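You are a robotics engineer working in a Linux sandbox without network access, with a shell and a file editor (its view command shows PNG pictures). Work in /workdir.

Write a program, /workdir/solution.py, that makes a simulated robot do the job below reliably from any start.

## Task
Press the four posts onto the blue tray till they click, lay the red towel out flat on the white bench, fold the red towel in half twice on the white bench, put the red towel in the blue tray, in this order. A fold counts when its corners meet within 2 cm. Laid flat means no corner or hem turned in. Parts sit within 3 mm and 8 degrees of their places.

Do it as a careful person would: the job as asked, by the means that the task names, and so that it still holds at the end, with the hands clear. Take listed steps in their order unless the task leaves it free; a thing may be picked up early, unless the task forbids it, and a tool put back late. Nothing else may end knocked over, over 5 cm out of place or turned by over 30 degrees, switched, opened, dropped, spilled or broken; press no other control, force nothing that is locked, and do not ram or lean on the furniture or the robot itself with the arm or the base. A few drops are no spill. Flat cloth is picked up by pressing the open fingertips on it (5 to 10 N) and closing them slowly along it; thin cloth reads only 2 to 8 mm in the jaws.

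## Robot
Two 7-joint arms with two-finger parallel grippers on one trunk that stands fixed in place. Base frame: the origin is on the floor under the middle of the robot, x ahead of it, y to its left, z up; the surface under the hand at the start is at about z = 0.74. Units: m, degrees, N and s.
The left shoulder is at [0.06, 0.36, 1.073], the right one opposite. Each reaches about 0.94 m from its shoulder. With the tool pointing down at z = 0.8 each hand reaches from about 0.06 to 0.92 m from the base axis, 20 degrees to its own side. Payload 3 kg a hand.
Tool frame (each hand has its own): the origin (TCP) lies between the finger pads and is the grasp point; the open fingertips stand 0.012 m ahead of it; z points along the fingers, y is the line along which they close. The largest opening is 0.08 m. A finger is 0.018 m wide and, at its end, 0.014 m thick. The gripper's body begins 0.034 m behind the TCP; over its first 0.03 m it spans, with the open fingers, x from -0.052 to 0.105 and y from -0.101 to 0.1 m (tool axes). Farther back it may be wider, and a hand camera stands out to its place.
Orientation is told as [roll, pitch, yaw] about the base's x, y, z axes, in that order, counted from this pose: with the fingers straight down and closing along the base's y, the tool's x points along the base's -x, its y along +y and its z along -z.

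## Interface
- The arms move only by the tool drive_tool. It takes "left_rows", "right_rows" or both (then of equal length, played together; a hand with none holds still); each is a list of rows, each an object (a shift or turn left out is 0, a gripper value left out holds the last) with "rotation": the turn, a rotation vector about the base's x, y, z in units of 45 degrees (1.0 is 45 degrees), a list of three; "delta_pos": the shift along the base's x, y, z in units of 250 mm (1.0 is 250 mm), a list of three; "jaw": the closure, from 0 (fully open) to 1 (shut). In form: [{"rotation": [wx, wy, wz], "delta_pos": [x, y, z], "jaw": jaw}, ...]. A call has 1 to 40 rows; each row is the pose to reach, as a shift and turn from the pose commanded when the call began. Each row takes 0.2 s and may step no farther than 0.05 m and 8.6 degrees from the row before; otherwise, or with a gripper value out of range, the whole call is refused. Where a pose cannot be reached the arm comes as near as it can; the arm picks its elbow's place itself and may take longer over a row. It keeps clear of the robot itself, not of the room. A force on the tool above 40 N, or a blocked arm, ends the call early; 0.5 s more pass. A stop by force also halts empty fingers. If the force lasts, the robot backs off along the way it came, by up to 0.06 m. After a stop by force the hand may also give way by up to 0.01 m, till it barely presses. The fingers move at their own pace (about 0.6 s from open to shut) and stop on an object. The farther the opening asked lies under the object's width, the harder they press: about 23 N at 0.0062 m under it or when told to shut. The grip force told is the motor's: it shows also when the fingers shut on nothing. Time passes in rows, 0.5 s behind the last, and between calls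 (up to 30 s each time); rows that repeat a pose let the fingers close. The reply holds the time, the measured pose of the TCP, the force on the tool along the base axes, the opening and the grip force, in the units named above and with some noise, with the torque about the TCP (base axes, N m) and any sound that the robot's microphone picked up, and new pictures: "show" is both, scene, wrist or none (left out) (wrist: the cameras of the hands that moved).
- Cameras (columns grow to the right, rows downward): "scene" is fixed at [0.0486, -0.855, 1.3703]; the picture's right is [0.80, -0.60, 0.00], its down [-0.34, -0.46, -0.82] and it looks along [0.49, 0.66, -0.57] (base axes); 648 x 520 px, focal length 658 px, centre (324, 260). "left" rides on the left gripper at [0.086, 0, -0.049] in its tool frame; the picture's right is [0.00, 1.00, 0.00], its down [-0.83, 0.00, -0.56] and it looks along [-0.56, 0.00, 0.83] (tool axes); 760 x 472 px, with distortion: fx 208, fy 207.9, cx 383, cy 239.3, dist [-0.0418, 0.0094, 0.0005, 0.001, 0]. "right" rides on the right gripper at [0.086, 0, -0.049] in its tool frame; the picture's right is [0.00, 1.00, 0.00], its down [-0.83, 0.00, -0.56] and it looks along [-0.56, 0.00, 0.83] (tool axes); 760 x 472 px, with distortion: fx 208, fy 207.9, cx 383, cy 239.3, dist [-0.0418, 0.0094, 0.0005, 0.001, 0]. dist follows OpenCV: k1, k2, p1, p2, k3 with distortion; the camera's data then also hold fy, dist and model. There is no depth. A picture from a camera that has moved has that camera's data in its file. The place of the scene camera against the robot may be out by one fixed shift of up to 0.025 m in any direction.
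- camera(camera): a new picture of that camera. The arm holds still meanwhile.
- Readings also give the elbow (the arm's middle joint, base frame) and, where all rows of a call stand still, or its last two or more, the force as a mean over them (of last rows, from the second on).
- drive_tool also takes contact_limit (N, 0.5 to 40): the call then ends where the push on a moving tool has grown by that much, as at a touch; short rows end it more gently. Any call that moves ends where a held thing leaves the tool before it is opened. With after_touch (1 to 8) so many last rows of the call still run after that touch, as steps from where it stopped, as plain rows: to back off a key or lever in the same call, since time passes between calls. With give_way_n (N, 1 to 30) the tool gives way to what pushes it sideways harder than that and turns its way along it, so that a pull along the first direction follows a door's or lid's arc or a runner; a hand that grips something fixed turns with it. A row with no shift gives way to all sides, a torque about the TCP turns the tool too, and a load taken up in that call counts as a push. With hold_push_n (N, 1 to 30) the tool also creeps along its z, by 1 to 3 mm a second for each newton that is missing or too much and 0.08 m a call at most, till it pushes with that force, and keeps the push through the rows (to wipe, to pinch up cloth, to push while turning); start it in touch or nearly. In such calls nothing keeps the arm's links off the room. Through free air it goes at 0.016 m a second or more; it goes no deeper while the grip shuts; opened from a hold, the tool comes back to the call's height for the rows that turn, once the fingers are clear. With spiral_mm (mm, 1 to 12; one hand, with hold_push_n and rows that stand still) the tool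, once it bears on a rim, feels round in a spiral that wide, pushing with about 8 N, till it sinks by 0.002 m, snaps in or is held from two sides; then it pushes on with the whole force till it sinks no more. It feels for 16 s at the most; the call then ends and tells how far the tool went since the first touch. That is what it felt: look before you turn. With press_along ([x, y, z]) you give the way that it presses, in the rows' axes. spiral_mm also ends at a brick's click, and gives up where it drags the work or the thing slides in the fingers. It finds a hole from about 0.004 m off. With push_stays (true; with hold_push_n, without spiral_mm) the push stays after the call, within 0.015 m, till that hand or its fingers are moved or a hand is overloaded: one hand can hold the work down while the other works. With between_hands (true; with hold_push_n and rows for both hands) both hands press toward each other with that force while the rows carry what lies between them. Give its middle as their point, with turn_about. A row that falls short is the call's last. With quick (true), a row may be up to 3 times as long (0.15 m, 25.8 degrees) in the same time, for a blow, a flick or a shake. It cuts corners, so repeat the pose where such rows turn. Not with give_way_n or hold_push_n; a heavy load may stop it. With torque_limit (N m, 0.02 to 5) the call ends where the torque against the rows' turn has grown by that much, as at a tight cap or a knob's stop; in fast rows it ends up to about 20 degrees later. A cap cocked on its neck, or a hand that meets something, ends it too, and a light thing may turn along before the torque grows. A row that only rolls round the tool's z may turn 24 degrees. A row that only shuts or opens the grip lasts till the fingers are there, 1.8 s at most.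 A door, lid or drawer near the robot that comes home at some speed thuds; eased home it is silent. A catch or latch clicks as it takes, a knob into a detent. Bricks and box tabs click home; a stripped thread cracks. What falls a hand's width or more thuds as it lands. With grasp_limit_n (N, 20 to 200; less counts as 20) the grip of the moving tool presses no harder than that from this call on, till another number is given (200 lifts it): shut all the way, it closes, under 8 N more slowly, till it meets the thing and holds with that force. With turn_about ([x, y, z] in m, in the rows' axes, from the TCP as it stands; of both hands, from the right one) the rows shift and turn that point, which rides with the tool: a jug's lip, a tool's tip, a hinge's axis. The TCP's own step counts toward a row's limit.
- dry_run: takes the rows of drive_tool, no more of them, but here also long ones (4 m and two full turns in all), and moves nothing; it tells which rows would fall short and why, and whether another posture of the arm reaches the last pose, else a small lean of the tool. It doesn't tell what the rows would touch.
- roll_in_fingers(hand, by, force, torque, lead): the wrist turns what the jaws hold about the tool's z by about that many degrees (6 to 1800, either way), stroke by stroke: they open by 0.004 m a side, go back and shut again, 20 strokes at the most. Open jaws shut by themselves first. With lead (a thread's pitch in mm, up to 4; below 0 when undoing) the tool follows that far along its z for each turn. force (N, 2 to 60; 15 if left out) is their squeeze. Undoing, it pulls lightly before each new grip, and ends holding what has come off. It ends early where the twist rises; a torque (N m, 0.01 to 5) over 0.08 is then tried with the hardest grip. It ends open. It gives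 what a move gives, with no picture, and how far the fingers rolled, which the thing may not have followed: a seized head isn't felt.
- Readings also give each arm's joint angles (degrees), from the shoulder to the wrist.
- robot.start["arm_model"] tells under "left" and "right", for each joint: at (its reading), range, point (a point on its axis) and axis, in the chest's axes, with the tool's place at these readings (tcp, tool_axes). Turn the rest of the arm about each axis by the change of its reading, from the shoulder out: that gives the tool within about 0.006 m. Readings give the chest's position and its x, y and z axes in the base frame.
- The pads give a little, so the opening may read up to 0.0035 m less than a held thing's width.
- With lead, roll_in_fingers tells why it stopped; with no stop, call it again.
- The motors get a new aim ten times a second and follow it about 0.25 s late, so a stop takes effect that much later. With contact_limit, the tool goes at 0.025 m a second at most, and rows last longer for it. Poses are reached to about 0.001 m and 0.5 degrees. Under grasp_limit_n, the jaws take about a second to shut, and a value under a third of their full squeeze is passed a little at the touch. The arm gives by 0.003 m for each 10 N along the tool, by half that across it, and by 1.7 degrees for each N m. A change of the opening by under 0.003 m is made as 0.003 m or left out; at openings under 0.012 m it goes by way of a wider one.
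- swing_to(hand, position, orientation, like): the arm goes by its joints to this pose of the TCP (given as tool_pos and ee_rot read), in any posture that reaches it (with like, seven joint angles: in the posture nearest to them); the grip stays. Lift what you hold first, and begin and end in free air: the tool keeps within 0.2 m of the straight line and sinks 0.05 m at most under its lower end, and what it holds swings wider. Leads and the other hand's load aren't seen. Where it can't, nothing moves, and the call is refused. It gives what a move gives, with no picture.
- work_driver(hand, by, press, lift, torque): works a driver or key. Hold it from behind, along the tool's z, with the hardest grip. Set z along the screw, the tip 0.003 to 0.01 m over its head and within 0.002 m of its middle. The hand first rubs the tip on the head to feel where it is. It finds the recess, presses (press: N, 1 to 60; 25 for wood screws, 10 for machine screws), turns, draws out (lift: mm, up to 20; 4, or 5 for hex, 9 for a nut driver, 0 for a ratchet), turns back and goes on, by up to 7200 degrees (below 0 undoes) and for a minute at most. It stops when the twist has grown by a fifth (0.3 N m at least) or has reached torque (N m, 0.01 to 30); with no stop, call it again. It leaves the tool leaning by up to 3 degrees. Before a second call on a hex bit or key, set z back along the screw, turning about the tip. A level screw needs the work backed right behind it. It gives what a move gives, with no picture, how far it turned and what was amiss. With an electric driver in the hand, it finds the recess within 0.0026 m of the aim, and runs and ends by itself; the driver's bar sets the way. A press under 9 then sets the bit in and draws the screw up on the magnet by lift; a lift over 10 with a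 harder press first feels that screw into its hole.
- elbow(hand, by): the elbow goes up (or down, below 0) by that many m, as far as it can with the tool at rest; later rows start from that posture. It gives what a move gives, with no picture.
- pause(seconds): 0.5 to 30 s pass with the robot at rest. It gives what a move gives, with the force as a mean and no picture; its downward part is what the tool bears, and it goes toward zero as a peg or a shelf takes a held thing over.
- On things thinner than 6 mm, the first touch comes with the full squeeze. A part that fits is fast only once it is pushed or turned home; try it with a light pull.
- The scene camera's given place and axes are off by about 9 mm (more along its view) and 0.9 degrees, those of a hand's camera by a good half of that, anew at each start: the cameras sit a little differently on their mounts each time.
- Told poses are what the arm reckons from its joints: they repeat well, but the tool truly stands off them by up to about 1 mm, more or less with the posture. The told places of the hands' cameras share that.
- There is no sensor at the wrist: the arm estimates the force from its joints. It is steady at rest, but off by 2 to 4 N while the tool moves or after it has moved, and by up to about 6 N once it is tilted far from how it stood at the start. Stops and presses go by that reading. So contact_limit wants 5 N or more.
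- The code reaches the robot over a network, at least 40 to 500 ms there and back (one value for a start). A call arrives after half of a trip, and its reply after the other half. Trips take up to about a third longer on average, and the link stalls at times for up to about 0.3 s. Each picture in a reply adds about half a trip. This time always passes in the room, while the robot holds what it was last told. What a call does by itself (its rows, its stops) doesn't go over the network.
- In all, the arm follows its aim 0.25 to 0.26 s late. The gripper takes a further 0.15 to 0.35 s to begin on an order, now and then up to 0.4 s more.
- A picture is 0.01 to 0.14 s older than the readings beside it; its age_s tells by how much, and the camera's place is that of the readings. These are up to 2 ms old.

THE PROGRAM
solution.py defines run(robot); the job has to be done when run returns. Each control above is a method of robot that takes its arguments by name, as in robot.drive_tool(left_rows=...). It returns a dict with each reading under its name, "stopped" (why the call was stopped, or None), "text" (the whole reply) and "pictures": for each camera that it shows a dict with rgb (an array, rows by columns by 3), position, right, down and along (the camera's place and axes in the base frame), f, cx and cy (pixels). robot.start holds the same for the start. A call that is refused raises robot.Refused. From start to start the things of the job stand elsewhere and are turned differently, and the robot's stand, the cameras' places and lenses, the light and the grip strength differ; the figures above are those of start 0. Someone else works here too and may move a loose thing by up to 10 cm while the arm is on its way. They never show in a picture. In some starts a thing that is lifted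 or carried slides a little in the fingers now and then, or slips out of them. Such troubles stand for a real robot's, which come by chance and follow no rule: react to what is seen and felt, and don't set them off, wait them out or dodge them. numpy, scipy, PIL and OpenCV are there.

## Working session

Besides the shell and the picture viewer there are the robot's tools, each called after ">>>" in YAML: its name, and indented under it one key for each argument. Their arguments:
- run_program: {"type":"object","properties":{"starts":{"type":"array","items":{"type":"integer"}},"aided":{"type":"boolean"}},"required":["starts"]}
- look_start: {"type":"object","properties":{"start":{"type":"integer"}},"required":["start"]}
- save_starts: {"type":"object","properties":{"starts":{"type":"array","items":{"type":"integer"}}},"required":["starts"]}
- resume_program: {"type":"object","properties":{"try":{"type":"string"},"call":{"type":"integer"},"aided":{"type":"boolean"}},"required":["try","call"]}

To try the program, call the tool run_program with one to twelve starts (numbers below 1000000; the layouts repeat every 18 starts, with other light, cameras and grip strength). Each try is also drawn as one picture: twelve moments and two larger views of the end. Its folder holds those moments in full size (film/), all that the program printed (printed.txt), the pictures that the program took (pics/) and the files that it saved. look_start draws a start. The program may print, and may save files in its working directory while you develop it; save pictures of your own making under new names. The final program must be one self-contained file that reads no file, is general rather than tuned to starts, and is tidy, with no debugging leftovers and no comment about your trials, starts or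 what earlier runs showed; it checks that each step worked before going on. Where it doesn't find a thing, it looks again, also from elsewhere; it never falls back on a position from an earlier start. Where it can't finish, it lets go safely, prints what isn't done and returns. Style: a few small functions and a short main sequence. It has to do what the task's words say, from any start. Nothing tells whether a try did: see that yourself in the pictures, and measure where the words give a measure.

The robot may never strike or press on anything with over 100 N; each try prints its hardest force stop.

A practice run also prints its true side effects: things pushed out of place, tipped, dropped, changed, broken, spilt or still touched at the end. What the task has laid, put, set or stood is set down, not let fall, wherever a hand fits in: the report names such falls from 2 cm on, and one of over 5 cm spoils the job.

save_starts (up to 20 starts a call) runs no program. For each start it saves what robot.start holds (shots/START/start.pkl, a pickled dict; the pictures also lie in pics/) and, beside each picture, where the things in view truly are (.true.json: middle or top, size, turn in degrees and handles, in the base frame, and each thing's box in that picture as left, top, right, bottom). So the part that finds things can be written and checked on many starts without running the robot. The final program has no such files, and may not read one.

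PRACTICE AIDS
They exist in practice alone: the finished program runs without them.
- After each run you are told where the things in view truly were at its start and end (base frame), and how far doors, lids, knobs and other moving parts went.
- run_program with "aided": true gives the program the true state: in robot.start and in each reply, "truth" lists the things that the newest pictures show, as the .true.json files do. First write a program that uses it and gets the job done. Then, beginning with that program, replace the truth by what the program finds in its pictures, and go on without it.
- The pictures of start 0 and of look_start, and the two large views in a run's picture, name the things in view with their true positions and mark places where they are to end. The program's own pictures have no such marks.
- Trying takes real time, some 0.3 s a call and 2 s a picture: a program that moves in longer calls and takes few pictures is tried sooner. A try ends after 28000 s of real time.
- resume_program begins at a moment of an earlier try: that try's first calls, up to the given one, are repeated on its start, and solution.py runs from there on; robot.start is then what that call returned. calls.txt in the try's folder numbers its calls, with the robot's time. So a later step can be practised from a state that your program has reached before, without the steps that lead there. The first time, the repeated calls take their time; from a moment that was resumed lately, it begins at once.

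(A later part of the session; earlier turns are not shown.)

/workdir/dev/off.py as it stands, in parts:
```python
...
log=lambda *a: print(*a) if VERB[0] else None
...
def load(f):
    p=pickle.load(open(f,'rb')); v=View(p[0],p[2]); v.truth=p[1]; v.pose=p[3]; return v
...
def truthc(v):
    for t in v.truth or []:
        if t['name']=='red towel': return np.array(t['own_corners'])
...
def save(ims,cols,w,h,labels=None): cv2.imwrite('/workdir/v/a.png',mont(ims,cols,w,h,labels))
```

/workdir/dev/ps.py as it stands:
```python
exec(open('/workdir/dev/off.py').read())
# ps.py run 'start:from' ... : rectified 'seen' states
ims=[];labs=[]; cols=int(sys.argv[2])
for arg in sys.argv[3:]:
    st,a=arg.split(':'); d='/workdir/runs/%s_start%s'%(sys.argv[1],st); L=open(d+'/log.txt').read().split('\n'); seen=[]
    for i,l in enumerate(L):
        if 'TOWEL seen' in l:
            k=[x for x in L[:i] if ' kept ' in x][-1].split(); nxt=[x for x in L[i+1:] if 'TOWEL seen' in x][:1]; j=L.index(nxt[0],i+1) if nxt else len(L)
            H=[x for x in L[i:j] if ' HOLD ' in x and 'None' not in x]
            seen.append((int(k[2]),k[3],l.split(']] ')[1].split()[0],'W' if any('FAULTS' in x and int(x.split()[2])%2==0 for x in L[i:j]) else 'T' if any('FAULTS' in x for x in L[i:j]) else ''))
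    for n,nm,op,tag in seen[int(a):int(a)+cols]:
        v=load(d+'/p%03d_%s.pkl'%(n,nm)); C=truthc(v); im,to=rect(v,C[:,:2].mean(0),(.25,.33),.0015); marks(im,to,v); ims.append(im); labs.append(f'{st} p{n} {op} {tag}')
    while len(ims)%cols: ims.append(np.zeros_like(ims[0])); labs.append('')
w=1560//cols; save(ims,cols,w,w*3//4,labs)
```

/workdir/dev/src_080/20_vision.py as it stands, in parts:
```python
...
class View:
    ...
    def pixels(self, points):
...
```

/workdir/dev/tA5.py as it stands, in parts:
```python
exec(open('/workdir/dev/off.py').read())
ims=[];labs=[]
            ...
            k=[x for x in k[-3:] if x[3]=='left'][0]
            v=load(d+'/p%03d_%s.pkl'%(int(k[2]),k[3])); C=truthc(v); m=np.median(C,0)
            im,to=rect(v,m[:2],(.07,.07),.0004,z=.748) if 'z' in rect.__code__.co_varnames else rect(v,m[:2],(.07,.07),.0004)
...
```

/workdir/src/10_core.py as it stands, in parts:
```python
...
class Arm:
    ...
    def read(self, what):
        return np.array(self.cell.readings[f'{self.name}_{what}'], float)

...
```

View /workdir/v/a.png

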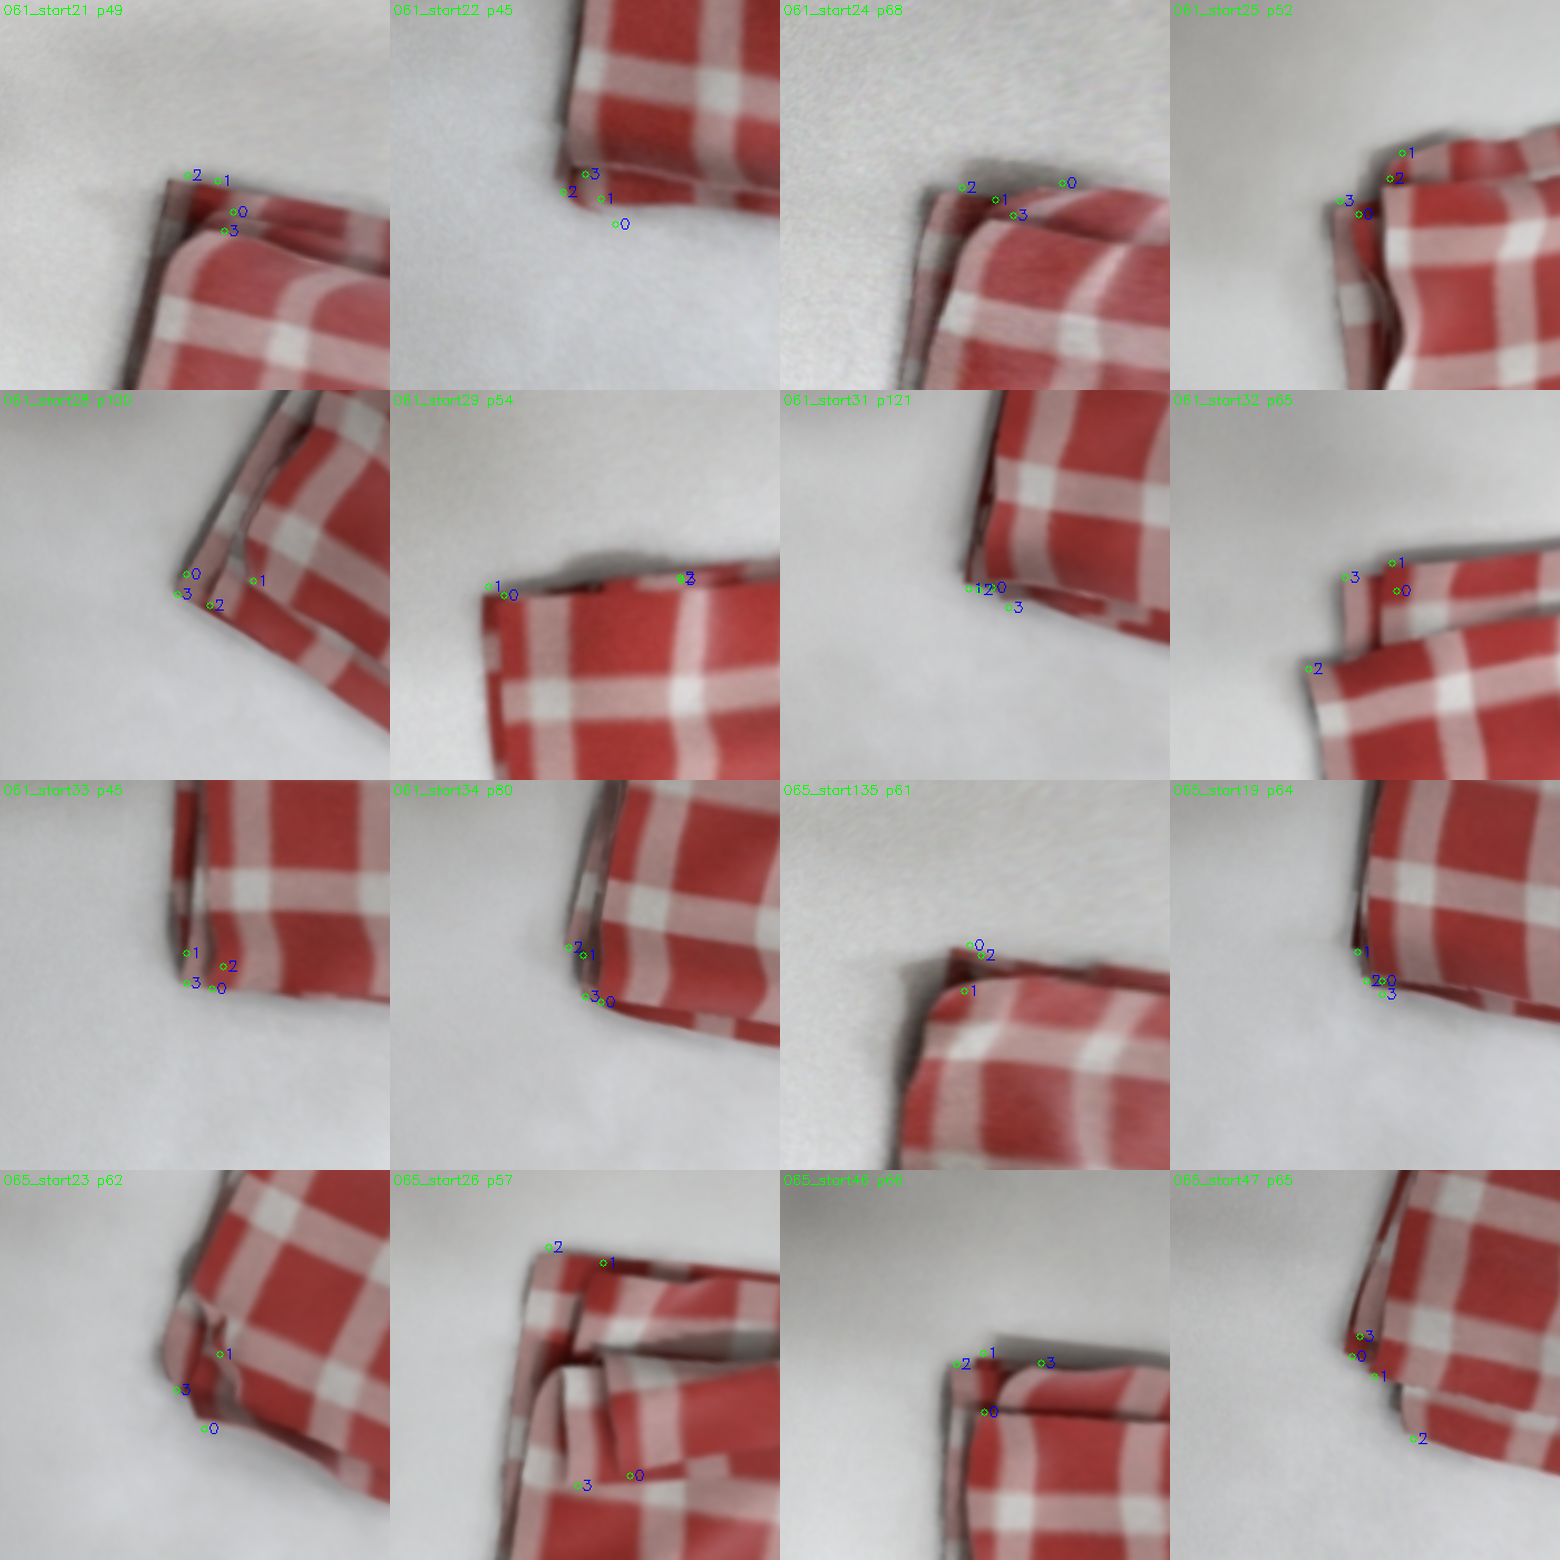

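```bash
cd /workdir; cat > solution.py <<'E'
import time
def run(robot):
    t=time.time()
    for _ in range(10): robot.pause(seconds=1)
    open('log.txt','w').write('%f %f'%(t,time.time()))
E
```

```text
(no output)
```

>>> resume_program:
  try: "080_start9"
  call: 2
  aided: true

```text
start 9: the program ran to its end; ended at 19 s after 10 calls; force stops 0; side effects: none; picture: runs/081_start9/film.png
truly, at the start (base frame, m): blue tray middle [0.524, -0.426, 0.755], turned 154.0 degrees; yellow post middle [0.703, -0.035, 0.75], turned 23.0 degrees; yellow post middle [0.597, -0.113, 0.75], turned 113.0 degrees; yellow post middle [0.515, -0.147, 0.75], turned 94.0 degrees; yellow post middle [0.499, -0.052, 0.75], turned 57.0 degrees; red towel middle [0.589, 0.123, 0.763], its own corners [[0.5, 0.012, 0.741], [0.553, 0.105, 0.741], [0.609, 0.097, 0.798], [0.517, 0.259, 0.741]], 22% lying open; white bench top [0.643, 0.02, 0.74], turned 90.0 degrees; towel tray top [0.524, -0.426, 0.745], turned 154.0 degrees
truly, at the end (base frame, m): blue tray middle [0.524, -0.426, 0.755], turned 154.0 degrees; yellow post middle [0.703, -0.035, 0.75], turned 23.0 degrees; yellow post middle [0.597, -0.113, 0.75], turned 113.0 degrees; yellow post middle [0.515, -0.147, 0.75], turned 94.0 degrees; yellow post middle [0.499, -0.052, 0.75], turned 57.0 degrees; red towel middle [0.589, 0.123, 0.763], its own corners [[0.5, 0.012, 0.741], [0.553, 0.105, 0.741], [0.609, 0.097, 0.798], [0.517, 0.259, 0.741]], 22% lying open; white bench top [0.643, 0.02, 0.74], turned 90.0 degrees; towel tray top [0.524, -0.426, 0.745], turned 154.0 degrees
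```

>>> resume_program:
  try: "080_start7"
  call: 2
  aided: true

```text
start 7: the program ran to its end; ended at 22 s after 10 calls; force stops 0; side effects: none; picture: runs/082_start7/film.png
truly, at the start (base frame, m): blue tray middle [0.714, -0.243, 0.755], turned -88.0 degrees; yellow post middle [0.682, -0.047, 0.75], turned -106.0 degrees; yellow post middle [0.745, 0.084, 0.75], turned -158.0 degrees; yellow post middle [0.592, -0.014, 0.75], turned 162.0 degrees; yellow post middle [0.584, -0.075, 0.75], turned -32.0 degrees; red towel middle [0.757, 0.221, 0.762], its own corners [[0.61, 0.165, 0.741], [0.713, 0.2, 0.741], [0.78, 0.204, 0.788], [0.797, 0.387, 0.741]], 25% lying open; white bench top [0.793, 0.17, 0.74], turned 90.0 degrees; towel tray top [0.714, -0.243, 0.745], turned -88.0 degrees
truly, at the end (base frame, m): blue tray middle [0.714, -0.243, 0.755], turned -88.0 degrees; yellow post middle [0.682, -0.047, 0.75], turned -106.0 degrees; yellow post middle [0.745, 0.084, 0.75], turned -158.0 degrees; yellow post middle [0.592, -0.014, 0.75], turned 162.0 degrees; yellow post middle [0.584, -0.075, 0.75], turned -32.0 degrees; red towel middle [0.757, 0.221, 0.762], its own corners [[0.61, 0.165, 0.741], [0.713, 0.2, 0.741], [0.78, 0.204, 0.788], [0.797, 0.387, 0.741]], 25% lying open; white bench top [0.793, 0.17, 0.74], turned 90.0 degrees; towel tray top [0.714, -0.243, 0.745], turned -88.0 degrees
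```

```bash
cd /workdir; for d in runs/08[12]_*; do echo $d; cat $d/log.txt; echo; done; ./build.sh; cat build.sh
```

```text
runs/081_start9
1798280134.723369 1798280154.052000
runs/082_start7
1798280216.729567 1798280237.712085
1687 solution.py
#!/bin/bash
# usage: build.sh [main file] ; final: build.sh final
cd /workdir
if [ "$1" == final ]; then
  cat src/[1-8]*.py src/90_main.py | grep -v '# DEV$' > solution.py
else
  cat src/[1-8]*.py ${1:-src/90_main.py} > solution.py
fi
python3 -c "import ast;ast.parse(open('solution.py').read())" && wc -l solution.py
```

```bash
cd /workdir; sed -n '/STAGE posts/,$p' runs/065_start19/log.txt | grep -v -E "plan |PAIRS|RECT" | cut -c1-170 | awk '{print}' | sed -n 1,95p | sed -E "s/'q'.*//; s/ q \[.*//"
```

```text
 364 STAGE posts done 209.4
 367 kept 25 left
 367 end 0.787 0.6851000189781189
 370   t 211.8 right [0.4196, -0.2771, 1.0499, -0.2, 14.8] F [-0.9, 0.5, 0.3] w 0.0337 0.1
 375   t 215.5 left [0.6875, 0.2989, 1.0572, 0.0, 25.0] F [0.5, -0.8, -1.0] w 0.0799 0.1
 377 kept 26 left
 377 TOWEL seen [[0.538, 0.173, 0.741], [0.605, 0.211, 0.742], [0.756, 0.262, 0.741], [0.588, 0.446, 0.741]] 0.24 0.813 {'01': 77}
 378 HOLD ['left'] [0.7389, 0.2777, 0.0, -60.3997] [0.48, 0.033, 0.003, -90.0] [0.0941]
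 382   t 218.8 left [0.7368, 0.281, 0.8656, -60.5, -1.7] F [-0.3, -0.6, -1.4] w 0.0799 0.1
 383 kept 27 left
 383 AIM left 0 [0.0001, 0.0034] 0.0043
 386   t 220.5 left [0.7369, 0.281, 0.8658, -60.4, -1.7] F [0.0, -0.8, -1.2] w 0.04 0.1
 392   t 222.5 left [0.7386, 0.2819, 0.762, -60.4, -1.7] F [0.7, 0.3, -1.0] w 0.04 0.1
 435   t 231.2 left [0.7399, 0.2808, 0.7546, -60.3, -1.8] F [0.7, -0.2, 6.0] w 0.0031 5.3
 440   t 232.2 left [0.7387, 0.2815, 0.763, -60.3, -1.8] F [0.0, 0.5, -1.5] w 0.0028 4.2
 440 PINCH ['left'] [0.0028]
 489   t 238.8 left [0.4803, 0.6669, 1.3461, -90.1, 5.2] F [-0.3, -0.5, -1.4] w 0.0028 4.5
 540   t 246.5 left [0.4804, 0.0333, 0.7586, -89.8, 0.1] F [0.7, -1.7, -0.7] w 0.0028 4.5
 559   t 249.4 left [0.4809, 0.033, 0.7541, -89.9, 0.2] F [0.2, 0.7, 4.9] w 0.0442 0.2
 565   t 251.3 left [0.4802, 0.0335, 0.8615, -89.9, 0.1] F [1.1, -1.4, -1.9] w 0.0442 0.0
 568   t 253.5 left [0.564, 0.303, 1.0573, -0.0, 24.9] F [0.6, -0.7, -0.9] w 0.0442 0.0
 569 kept 28 left
 569 TOWEL seen [[0.477, 0.62, 0.742], [0.551, 0.435, 0.741], [0.476, 0.011, 0.744], [0.576, 0.339, 0.741]] 0.35 0.773 {'13': 99}
 570 HOLD ['right', 'left'] [0.4688, 0.3086, 0.0, 179.5353] [0.394, 0.243, 0.003, 180.0] [1.8816, 3.159]
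 574   t 257.6 left [0.4738, 0.5963, 0.8656, -58.3, 0.2] F [-0.7, -1.2, -1.4] w 0.0442 0.1
 577   t 260.2 right [0.4636, 0.0214, 0.8661, 72.3, 0.3] F [-0.6, -0.5, 1.6] w 0.0337 0.0
 579 kept 29 right
 579 AIM right 0 None 0.0111
 581 kept 30 left
 581 AIM left 0 [-0.0015, 0.0041] 0.0016
 583   t 262.2 left [0.4739, 0.5961, 0.8659, 301.7, 0.2] F [-1.3, -0.7, -1.9] w 0.0403 0.1
 583   t 262.2 right [0.4637, 0.0213, 0.8661, 72.2, 0.2] F [-0.6, -0.5, 1.5] w 0.0398 0.0
 586   t 264.3 left [0.4727, 0.5997, 0.7625, 301.7, 0.2] F [-0.2, -0.6, 0.0] w 0.0403 0.1
 586   t 264.3 right [0.4638, 0.0213, 0.7619, 72.2, 0.2] F [-0.2, -2.0, 2.0] w 0.0398 0.2
 595   t 266.7 right [0.4642, 0.0219, 0.7525, 72.2, 0.2] F [0.7, -1.2, 2.0] w 0.0357 0.1
 595       ['stops so far: 1, the hardest at 40 N', 'stopped in row 7 (right hand): the force on the tool passed its limit at 40 N (the readings are from after the stop);
 599   t 268.0 right [0.4641, 0.0224, 0.7524, 72.2, 0.2] F [0.6, -0.2, 1.7] w 0.0307 0.1
 599       ['stops so far: 2, the hardest at 40 N', 'stopped in row 2 (right hand): the force on the tool passed its limit at 40 N (the readings are from after the stop);
 608   t 270.0 right [0.4641, 0.0222, 0.7524, 72.2, 0.0] F [0.9, -0.7, 2.1] w 0.0148 0.0
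 608       ['stops so far: 3, the hardest at 40 N', 'stopped in row 5 (right hand): the force on the tool passed its limit at 40 N (the readings are from after the stop);
 654   t 280.3 left [0.4731, 0.6003, 0.7538, 301.9, 0.3] F [0.8, -0.7, 6.0] w 0.0029 8.9
 654       ['stops so far: 3, the hardest at 40 N']
 659   t 281.4 left [0.472, 0.5999, 0.7626, 301.8, 0.4] F [-0.5, -0.2, -1.8] w 0.0028 8.7
 659   t 281.4 right [0.4642, 0.0224, 0.7643, 72.2, 0.0] F [1.1, -1.0, 0.1] w 0.0148 0.0
 659       ['stops so far: 3, the hardest at 40 N']
 659 PINCH ['right', 'left'] [0.0148, 0.0028]
 689   t 286.4 left [0.8081, 0.5304, 1.1223, 302.1, -10.8] F [-0.3, -0.4, -2.8] w 0.0028 8.6
 689   t 286.4 right [0.8028, -0.0442, 1.1218, 73.0, -27.2] F [1.6, -0.5, 1.1] w 0.0148 0.2
 689       ['stops so far: 3, the hardest at 40 N']
 695   t 287.4 left [0.8078, 0.5367, 1.1217, 302.2, -11.1] F [-0.5, -0.7, -2.4] w 0.0028 8.5
 695       ['stops so far: 3, the hardest at 40 N']
 695 SPAN 0.5818
 733   t 293.1 left [0.397, 0.529, 0.7594, 302.0, 0.0] F [-0.1, -1.3, -0.8] w 0.0028 7.7
 733   t 293.1 right [0.3911, -0.0438, 0.7587, 72.5, 0.1] F [-1.5, 0.3, 0.6] w 0.0148 0.1
 733       ['stops so far: 3, the hardest at 40 N']
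 744   t 295.7 left [0.3969, 0.5293, 0.755, 302.0, 0.0] F [1.3, -0.8, 0.2] w 0.0246 0.0
 745   t 295.7 right [0.3914, -0.0441, 0.7528, 72.6, 0.2] F [-0.7, -1.6, -0.7] w 0.0251 0.1
 745       ['stops so far: 4, the hardest at 40 N', 'stopped in row 7 (right hand): the force on the tool passed its limit at 40 N (the readings are from after the stop);
 750   t 297.6 left [0.3967, 0.53, 0.8639, 302.0, 0.1] F [1.4, -1.3, -1.2] w 0.0246 0.0
 750   t 297.6 right [0.3924, -0.0437, 0.8619, 72.5, 0.0] F [0.5, -0.5, 0.2] w 0.0251 0.1
 750       ['stops so far: 4, the hardest at 40 N']
 752   t 300.1 right [0.4196, -0.277, 1.05, -0.1, 14.7] F [0.0, 0.5, 0.8] w 0.0251 0.1
 752       ['stops so far: 4, the hardest at 40 N']
 757   t 303.2 left [0.6387, 0.2423, 1.0573, 359.9, 24.9] F [0.3, -0.8, -0.1] w 0.0246 0.1
 757       ['stops so far: 4, the hardest at 40 N']
 758 kept 31 left
 761   t 305.4 left [0.6954, 0.4975, 1.1061, -0.1, 25.1] F [0.4, -2.0, 0.8] w 0.0246 0.0
 761       ['stops so far: 4, the hardest at 40 N']
 762 kept 32 left
 762 TOWEL seen [[0.393, 0.542, 0.753], [0.718, 0.553, 0.765], [0.528, 0.282, 0.75], [0.787, 0.519, 0.742]] 0.3 0.788 {'13': 77}
 763 HOLD ['left'] [0.766, 0.5209, 0.0, -1.4273] [0.6249, 0.0422, 0.003, -75.0] [0.0]
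 767   t 309.1 left [0.7426, 0.5209, 0.8657, -1.6, -12.4] F [0.1, 0.0, 0.1] w 0.0246 0.1
 767       ['stops so far: 4, the hardest at 40 N']
 768 kept 33 left
 768 AIM left 0 [0.0, 0.0001] 0.005
 770   t 310.7 left [0.7426, 0.5209, 0.8656, -1.5, -12.3] F [0.1, -0.1, 0.2] w 0.0398 0.1
 770       ['stops so far: 4, the hardest at 40 N']
 773   t 312.8 left [0.7662, 0.5206, 0.7616, -1.6, -12.3] F [0.6, 0.0, -1.2] w 0.0398 0.1
 773       ['stops so far: 4, the hardest at 40 N']
 814   t 322.0 left [0.7698, 0.5209, 0.7554, -1.4, -12.4] F [0.4, 0.2, 5.2] w 0.0018 1.9
 814       ['stops so far: 4, the hardest at 40 N']
 818   t 323.7 left [0.7682, 0.5205, 0.7631, -1.5, -12.3] F [-0.5, -0.8, -0.9] w 0.0 31.8
 818       ['stops so far: 4, the hardest at 40 N']
 818 PINCH ['left'] [0.0]
 820   t 324.9 left [0.7682, 0.5205, 0.7632, -1.5, -12.3] F [-0.4, -0.8, -0.9] w 0.0239 0.0
 820       ['stops so far: 4, the hardest at 40 N']
 822   t 326.9 left [0.7443, 0.5208, 0.8728, -1.4, -12.2] F [0.0, 1.0, -1.5] w 0.0239 0.0
 822       ['stops so far: 4, the hardest at 40 N']
 823 kept 34 left
 824 AIM left 20 [0.004, 0.0012] 0.0007
 825   t 328.6 left [0.7445, 0.5208, 0.8729, -1.4, -12.2] F [0.0, 1.0, -1.6] w 0.04 0.1
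 825       ['stops so far: 4, the hardest at 40 N']
 827   t 330.6 left [0.771, 0.5155, 0.7626, 18.6, -12.3] F [-0.6, -1.6, -1.4] w 0.04 0.1
 827       ['stops so far: 4, the hardest at 40 N']
 867   t 340.1 left [0.7743, 0.5176, 0.7556, 18.6, -12.6] F [-0.2, -1.2, 6.0] w 0.0028 4.2
```

```bash
cd /workdir; for s in 14 10; do echo == $s; grep -E "HOLD|PINCH|SPAN|TOWEL|PAIRS|AIM" runs/080_start$s/log.txt | grep -v "None$" | cut -c1-250 | tail -n 42 | grep -v AIM; done; cat runs/080_start14/printed.txt
```

```text
== 14
 261 TOWEL seen [[0.568, 0.096, 0.741], [0.658, 0.143, 0.741], [0.711, 0.193, 0.791], [0.666, 0.348, 0.741]] 0.23 0.817 {'12': 73}
 261 PAIRS []
 262 HOLD ['left'] [0.5686, 0.1406, 0.0, 162.4599] [0.547, -0.0203, 0.003, 270.0] [1.669]
 319 PINCH ['left'] [0.0025]
 372 TOWEL hung [[0.592, 0.63, 1.343], [0.606, 0.611, 1.098], [0.608, 0.687, 0.901], [0.515, 0.602, 0.888]] 0.07 1.352 {}
 458 TOWEL seen [[0.598, 0.011, 0.745], [0.595, 0.164, 0.742], [0.625, 0.415, 0.742], [0.496, 0.342, 0.741]] 0.31 0.79 {}
 458 PAIRS []
 458 HOLD ['left'] [0.6115, 0.4354, 0.0, 40.5757] [0.547, -0.0203, 0.003, -90.0] [0.8599]
 517 PINCH ['left'] [0.0027]
 559 TOWEL hung [[0.487, 0.62, 0.752], [0.572, 0.592, 0.873], [0.538, 0.628, 1.321], [0.51, 0.634, 1.015]] 0.08 1.339 {}
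 619 TOWEL seen [[0.438, 0.508, 0.741], [0.551, 0.348, 0.742], [0.534, 0.0, 0.742], [0.517, 0.305, 0.754]] 0.34 0.781 {'13': 55}
 619 PAIRS [(0.06, [[0.53, -0.04], [0.44, 0.5]], False)]
 620 HOLD ['right', 'left'] [0.4891, 0.2318, 0.0, 9.4927] [0.768, 0.1807, 0.003, 0.0] [3.2198, 2.4067]
 620 HOLD ['right', 'left'] [0.4891, 0.2318, 0.0, 9.4927] [0.8225, 0.2291, 0.003, -15.0] [0.7666, 3.4298]
 697 PINCH ['right', 'left'] [0.0034, 0.0027]
 738 SPAN 0.5799
 738 TOWEL hung [[0.353, 0.517, 1.118], [0.336, 0.289, 0.868], [0.375, -0.063, 1.108], [0.367, 0.206, 0.987]] 0.15 1.134 {}
 801 TOWEL seen [[0.785, 0.473, 0.741], [0.533, 0.25, 0.765], [0.784, -0.08, 0.744], [0.641, 0.142, 0.755]] 0.46 0.768 {}
 801 PAIRS [(-0.14, [[0.77, -0.12], [0.78, 0.46]], False), (2.15, [[0.77, -0.12], [0.52, 0.25]], False)]
 803 HOLD ['right', 'left'] [0.7703, 0.1729, 0.0, -1.2408] [0.768, 0.1807, 0.003, 0.0] [3.783, 0.7376]
 803 HOLD ['right', 'left'] [0.7703, 0.1729, 0.0, -1.2408] [0.8225, 0.2291, 0.003, -15.0] [3.783, 0.7457]
 913 PINCH ['right', 'left'] [0.0036, 0.0019]
 948 SPAN 0.58
 948 TOWEL hung [[0.358, 0.499, 1.095], [0.311, 0.276, 0.887], [0.358, -0.085, 1.096], [0.382, 0.064, 0.838]] 0.15 1.121 {}
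1003 TOWEL seen [[0.762, 0.474, 0.741], [0.53, 0.254, 0.764], [0.751, -0.08, 0.755], [0.531, 0.022, 0.749]] 0.55 0.768 {}
1003 PAIRS [(-0.36, [[0.53, 0.02], [0.77, 0.47]], True), (-0.5, [[0.77, -0.12], [0.77, 0.47]], False), (2.24, [[0.77, -0.12], [0.52, 0.25]], False)]
1004 HOLD ['right', 'left'] [0.6522, 0.2392, 0.0, -27.3672] [0.8225, 0.2291, 0.003, -15.0] [0.3085, 1.5985]
1111 PINCH ['right', 'left'] [0.0019, 0.0023]
1144 TOWEL hung [[0.487, 0.571, 1.105], [0.44, 0.625, 0.825], [0.419, 0.357, 0.652], [0.358, 0.517, 0.632]] 0.14 1.12 {}
== 10
1259 HOLD ['left'] [0.3976, 0.5117, 0.0, 157.1458] [0.549, -0.0114, 0.003, 270.0] [2.7666]
1260 HOLD ['left'] [0.3976, 0.5117, 0.0, 157.1458] [0.6954, -0.017, 0.003, 285.0] [3.3051]
1260 HOLD ['left'] [0.3976, 0.5117, 0.0, 157.1458] [0.6804, 0.5312, 0.003, 75.0] [3.1583]
1327 PINCH ['left'] [0.002]
1365 TOWEL hung [[0.507, 0.669, 0.915], [0.542, 0.658, 1.097], [0.573, 0.621, 1.111], [0.602, 0.648, 0.945]] 0.11 1.341 {'03': 97, '12': 48}
1419 TOWEL seen [[0.461, 0.399, 0.753], [0.526, 0.207, 0.741], [0.529, 0.169, 0.741], [0.6, 0.355, 0.741]] 0.36 0.778 {'12': 38}
1419 PAIRS []
1420 HOLD ['left'] [0.6309, 0.3507, 0.0, 60.137] [0.6954, -0.017, 0.003, -75.0] [0.1389]
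1473 PINCH ['left'] [0.0023]
1513 TOWEL hung [[0.493, 0.651, 0.907], [0.615, 0.6, 0.794], [0.532, 0.527, 1.0], [0.527, 0.571, 1.291]] 0.13 1.341 {}
1578 TOWEL seen [[0.523, 0.29, 0.745], [0.673, 0.468, 0.741], [0.658, 0.209, 0.741], [0.73, -0.01, 0.741]] 0.46 0.775 {}
1578 PAIRS [(0.29, [[0.73, -0.05], [0.65, 0.49]], False)]
1578 HOLD ['right', 'left'] [0.687, 0.2225, 0.0, 9.1363] [0.785, 0.2196, 0.003, 0.0] [1.199, 0.2143]
1719 PINCH ['right', 'left'] [0.0043, 0.0043]
1786 SPAN 0.5792
1786 TOWEL hung [[0.398, 0.321, 0.873], [0.376, 0.542, 1.105], [0.428, 0.18, 0.856], [0.371, -0.012, 1.107]] 0.16 1.13 {}
1891 TOWEL seen [[0.562, 0.274, 0.747], [0.809, 0.459, 0.743], [0.693, 0.176, 0.741], [0.802, -0.039, 0.741]] 0.47 0.774 {}
1891 PAIRS [(-0.9, [[0.81, -0.07], [0.81, 0.49]], False)]
1892 HOLD ['left'] [0.5794, 0.2736, 0.0, 174.1196] [0.549, -0.0114, 0.003, 270.0] [1.1846]
1982 PINCH ['left'] [0.0031]
2059 TOWEL hung [[0.549, 0.622, 1.349], [0.61, 0.588, 1.057], [0.498, 0.622, 0.766], [0.598, 0.613, 0.872]] 0.07 1.349 {}
2139 TOWEL seen [[0.561, -0.016, 0.754], [0.618, 0.233, 0.741], [0.476, 0.517, 0.744], [0.605, 0.406, 0.741]] 0.35 0.774 {}
2139 PAIRS [(-0.25, [[0.55, -0.03], [0.54, 0.52]], False), (-0.2, [[0.55, -0.03], [0.47, 0.51]], False)]
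2140 HOLD ['right', 'left'] [0.5186, 0.2447, 0.0, 8.5948] [0.785, 0.2196, 0.003, 0.0] [0.5917, 0.8831]
2285 PINCH ['right', 'left'] [0.0031, 0.0027]
2351 SPAN 0.5794
2351 TOWEL hung [[0.367, -0.051, 1.115], [0.386, 0.139, 0.882], [0.37, 0.559, 1.118], [0.386, 0.365, 0.858]] 0.16 1.132 {}
2422 TOWEL seen [[0.798, -0.086, 0.741], [0.574, 0.125, 0.741], [0.794, 0.526, 0.761], [0.579, 0.337, 0.753]] 0.58 0.769 {}
2422 PAIRS [(2.4, [[0.56, 0.09], [0.81, 0.54]], False), (-0.81, [[0.79, -0.08], [0.81, 0.54]], False), (2.13, [[0.81, 0.54], [0.55, 0.14]], False)]
2423 HOLD ['right', 'left'] [0.6926, 0.3084, 0.0, -29.1468] [0.785, 0.2196, 0.003, 0.0] [0.3407, 0.3539]
2568 PINCH ['right', 'left'] [0.0027, 0.0027]
2618 SPAN 0.5233
2618 TOWEL hung [[0.418, 0.592, 0.557], [0.313, 0.564, 0.686], [0.361, 0.542, 1.124], [0.393, 0.6, 0.869]] 0.08 1.135 {}
Not done: the towel was not found
```

```bash
cd /workdir; python3 dev/ps.py 080 6 14:0 10:0 10:5 0:3 12:1 12:5
```

```text
(no output)
```

View /workdir/v/a.png

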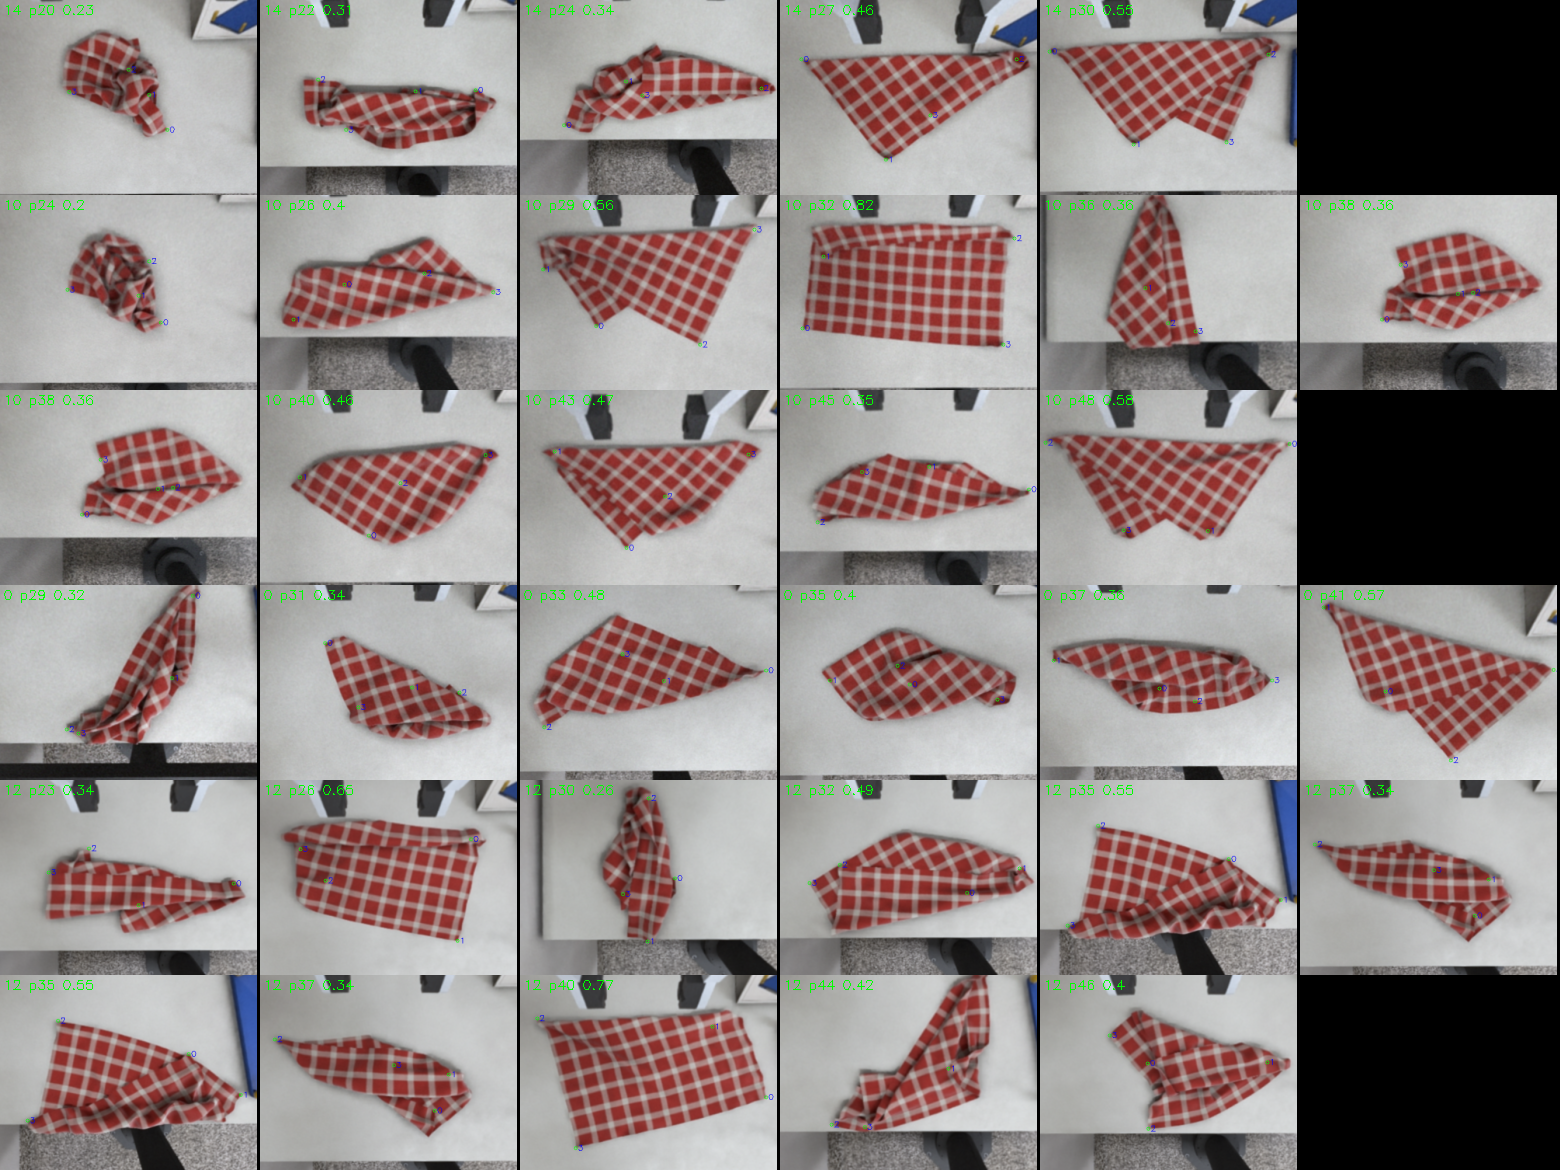

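```bash
cd /workdir; sed -n '/def let_go/,$p' dev/src_061/50_cloth.py; sed -n '/^def meet_corners/,/^def fold_towel/p' dev/src_061/70_fold.py; grep -n "FLAP" dev/src_061/*.py | head; sed -n 38,46p dev/src_078/70_fold.py; cat dev/src_078/90_main.py | head -24; sed -n 1,14p dev/src_078/80_tray.py | head -0; diff dev/src_078/80_tray.py src/80_tray.py
```

```text
    def let_go(self, arms, press=True):
        """Open the jaws, if need be pressing lightly to smooth the pleat, and lift the hands off."""
        if arms:
            self.work_jaws(arms, *([[0] * 4 + [*np.linspace(.3, 1.1, 6)]] if press else [[.6]]), **({'hold_push_n': 4} if press else {}))
            lift_off(self.cell, arms)

    def unroll(self):
        """Let go of a scooped end, and stroke its flap out forward from behind."""
        way = self.stations[-1, 3]
        starts = {arm: (np.array([*(arm.pose[:2] - .038 * heading(way)), PINCH_Z, *arm.pose[3:]]), way) for arm in self.grips}
        self.cell.drive({arm: [arm.pose] * 4 + [raised(arm.pose, .04)] for arm in self.grips}, speed=.1, opening=.02)
        stroke(self.cell, starts)


def meet_corners(hold, creased):
    """The poses in which the hands are to come down, by the corners that their cameras show below.
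    A creased side stands up from the bench, and so tells wrongly how far aside it lies."""
    station, ahead, aside = hold.stations[-1], {}, []
    turn = spin(station[3])
    for arm, grip in hold.grips.items():
        spot, slant = carried(arm, grip, hold.start, [station])[0][:2], wrap(hold.corners[arm].outward - station[3])
        expected = spot + turn @ (spin(slant) @ hold.pinches[arm].shut * [1, -1] - [.009, 0])
        below = Outline(hold.cell, arm.look(), spot).corner_near(expected, station[3] + slant / 3, .09)
        log('BELOW', arm.name, below and below.tip, below and (below.tip - expected) @ turn, below and below.blunt)  # DEV
        if below:
            ahead[arm], shift = (below.tip - expected) @ turn
            aside += [shift] if creased is None or heading(hold.corners[arm].outward) @ heading(creased) < 0 else []
    shifts = {arm: turn @ [ahead.get(arm, sum(ahead.values())), np.mean(aside or [0])] for arm in hold.grips}
    return {arm: carried(arm, grip, hold.start, [station + [*shifts[arm], 0, 0]])[0] for arm, grip in hold.grips.items()}


def carry_over(hold, creased):
    """Bring the held end down on the other one. Tells whether it stayed in the hands."""
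    cell, ahead = hold.cell, np.array([*heading(hold.start[3]), 0, 0, 0])
    towel_truth(cell, 'taken')  # DEV
    hold.follow(hold.stations[:2], .14)
    held = hold.follow(hold.stations[2:-1], .14)
    ends = meet_corners(hold, creased)
    towel_truth(cell, 'near')  # DEV
    cell.drive({arm: [raised(end - .02 * ahead, .025), end] for arm, end in ends.items()}, speed=.1, ease=3)
    hold.unroll()
    for a in hold.grips: a.look()  # DEV
    return held


def fold_towel(cell, towel, size, lie, ends=(0, 180)):
dev/src_061/50_cloth.py:10:FLAP, INSET = 0.05, 0.012
dev/src_061/50_cloth.py:15:    outward, opening, places = bearing(pair[1].tip - pair[0].tip) - 90, FLAP + .006, []
dev/src_061/50_cloth.py:17:        ends = [spin(45 * side) @ [part * opening - FLAP, side * (INSET + 1.4 * max(corner.blunt - .008, 0))] for part in (.5, 0)]
dev/src_061/60_towel.py:126:    steps, options = trailing(TOWEL[0], FLAP), []
dev/src_061/70_fold.py:47:    facing, half = bearing(pair[1].tip - pair[0].tip) + 90, size[1] / 2 - FLAP
dev/src_061/70_fold.py:137:            towel = look_at_towel(cell, hold.stations[-1, :2] + (FLAP - size[1] / 4) * heading(hold.start[3]), .33)
        turn, lead = 0, unit(goal - middle) / np.abs(unit(goal - middle) @ spin(lie) / (TOWEL[::-1] / 2 - .03)).max()
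    part = slide(cell, middle + lead, goal + lead, 1.05 * turn)
    towel = look_at_towel(cell, middle + part * (goal - middle), .2 + .4 * length)
    return towel, axis_near(towel, lie + part * turn)


def hold_for_fold(cell, pair, size, pulls=(0, .05, .1, .15, .2)):
    """The best hold on an end's two corners to lift it till half of the towel hangs, and carry it over; or None.
    The hands pull the towel back as they lift it, if that brings the other end into better reach."""
# ---------------------------------------------------------------- the job

def spread_and_fold(cell, spot):
    """Lay the towel flat and fold it twice, starting afresh if a fold goes wrong. Returns its outline, lie and side."""
    for _ in range(3):
        towel = spread_towel(cell, spot)
        log('STAGE flat', cell.readings['time_s'])  # DEV
        spot, folded = towel.middle, fold_towel(cell, towel, TOWEL, 90)
        log('STAGE fold1', bool(folded), cell.readings['time_s'])  # DEV
        if folded:
            towel, first_crease = folded
            costs = {side: way_in(cell, side)[0] for side in (1, -1)}
            ends = [90 + 90 * side for side in costs if costs[side] < min(costs.values()) + 1]
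            folded = fold_towel(cell, towel, HALF, first_crease + 90, ends)
            log('STAGE fold2', bool(folded), cell.readings['time_s'])  # DEV
        if folded:
            towel, second_crease = folded
            side = 1 if abs(wrap(second_crease - first_crease + 90)) < 90 else -1
            return towel, axis_near(towel, second_crease + 90 * side), side
    raise Unfinished('the towel could not be folded')


def do_job(cell):
    survey(cell)
```

```bash
cd /workdir; cat > dev/tA6.py <<'E'
exec(open('/workdir/dev/off.py').read())
ims=[];labs=[]
for st in (19,46,47,26,135):
    d='/workdir/runs/065_start%d'%st
    L=open(d+'/log.txt').read().split('\n')
    i=[i for i,l in enumerate(L) if 'STAGE fold2' in l][0]
    k=[x.split() for x in L[:i] if ' kept ' in x and 'left' in x]
    for x in k[-5:-1]:
        v=load(d+'/p%03d_%s.pkl'%(int(x[2]),x[3])); im=np.ascontiguousarray(v.picture['rgb'][...,::-1]); im=cv2.resize(im,None,fx=2,fy=2,interpolation=cv2.INTER_CUBIC); c=truthc(v)
        for k_,p in enumerate(v.pixels(c)): u=tuple((2*p+.5).round().astype(int).clip(-5000,5000).tolist()); cv2.circle(im,u,4,(0,255,0),1); cv2.putText(im,str(k_),(u[0]+5,u[1]+5),0,.6,(255,255,0),2)
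        ims.append(im[330:810,446:1086]); labs.append('%d p%s'%(st,x[2]))
save(ims,4,390,292,labs)
E
python3 dev/tA6.py
```

```text
(no output)
```

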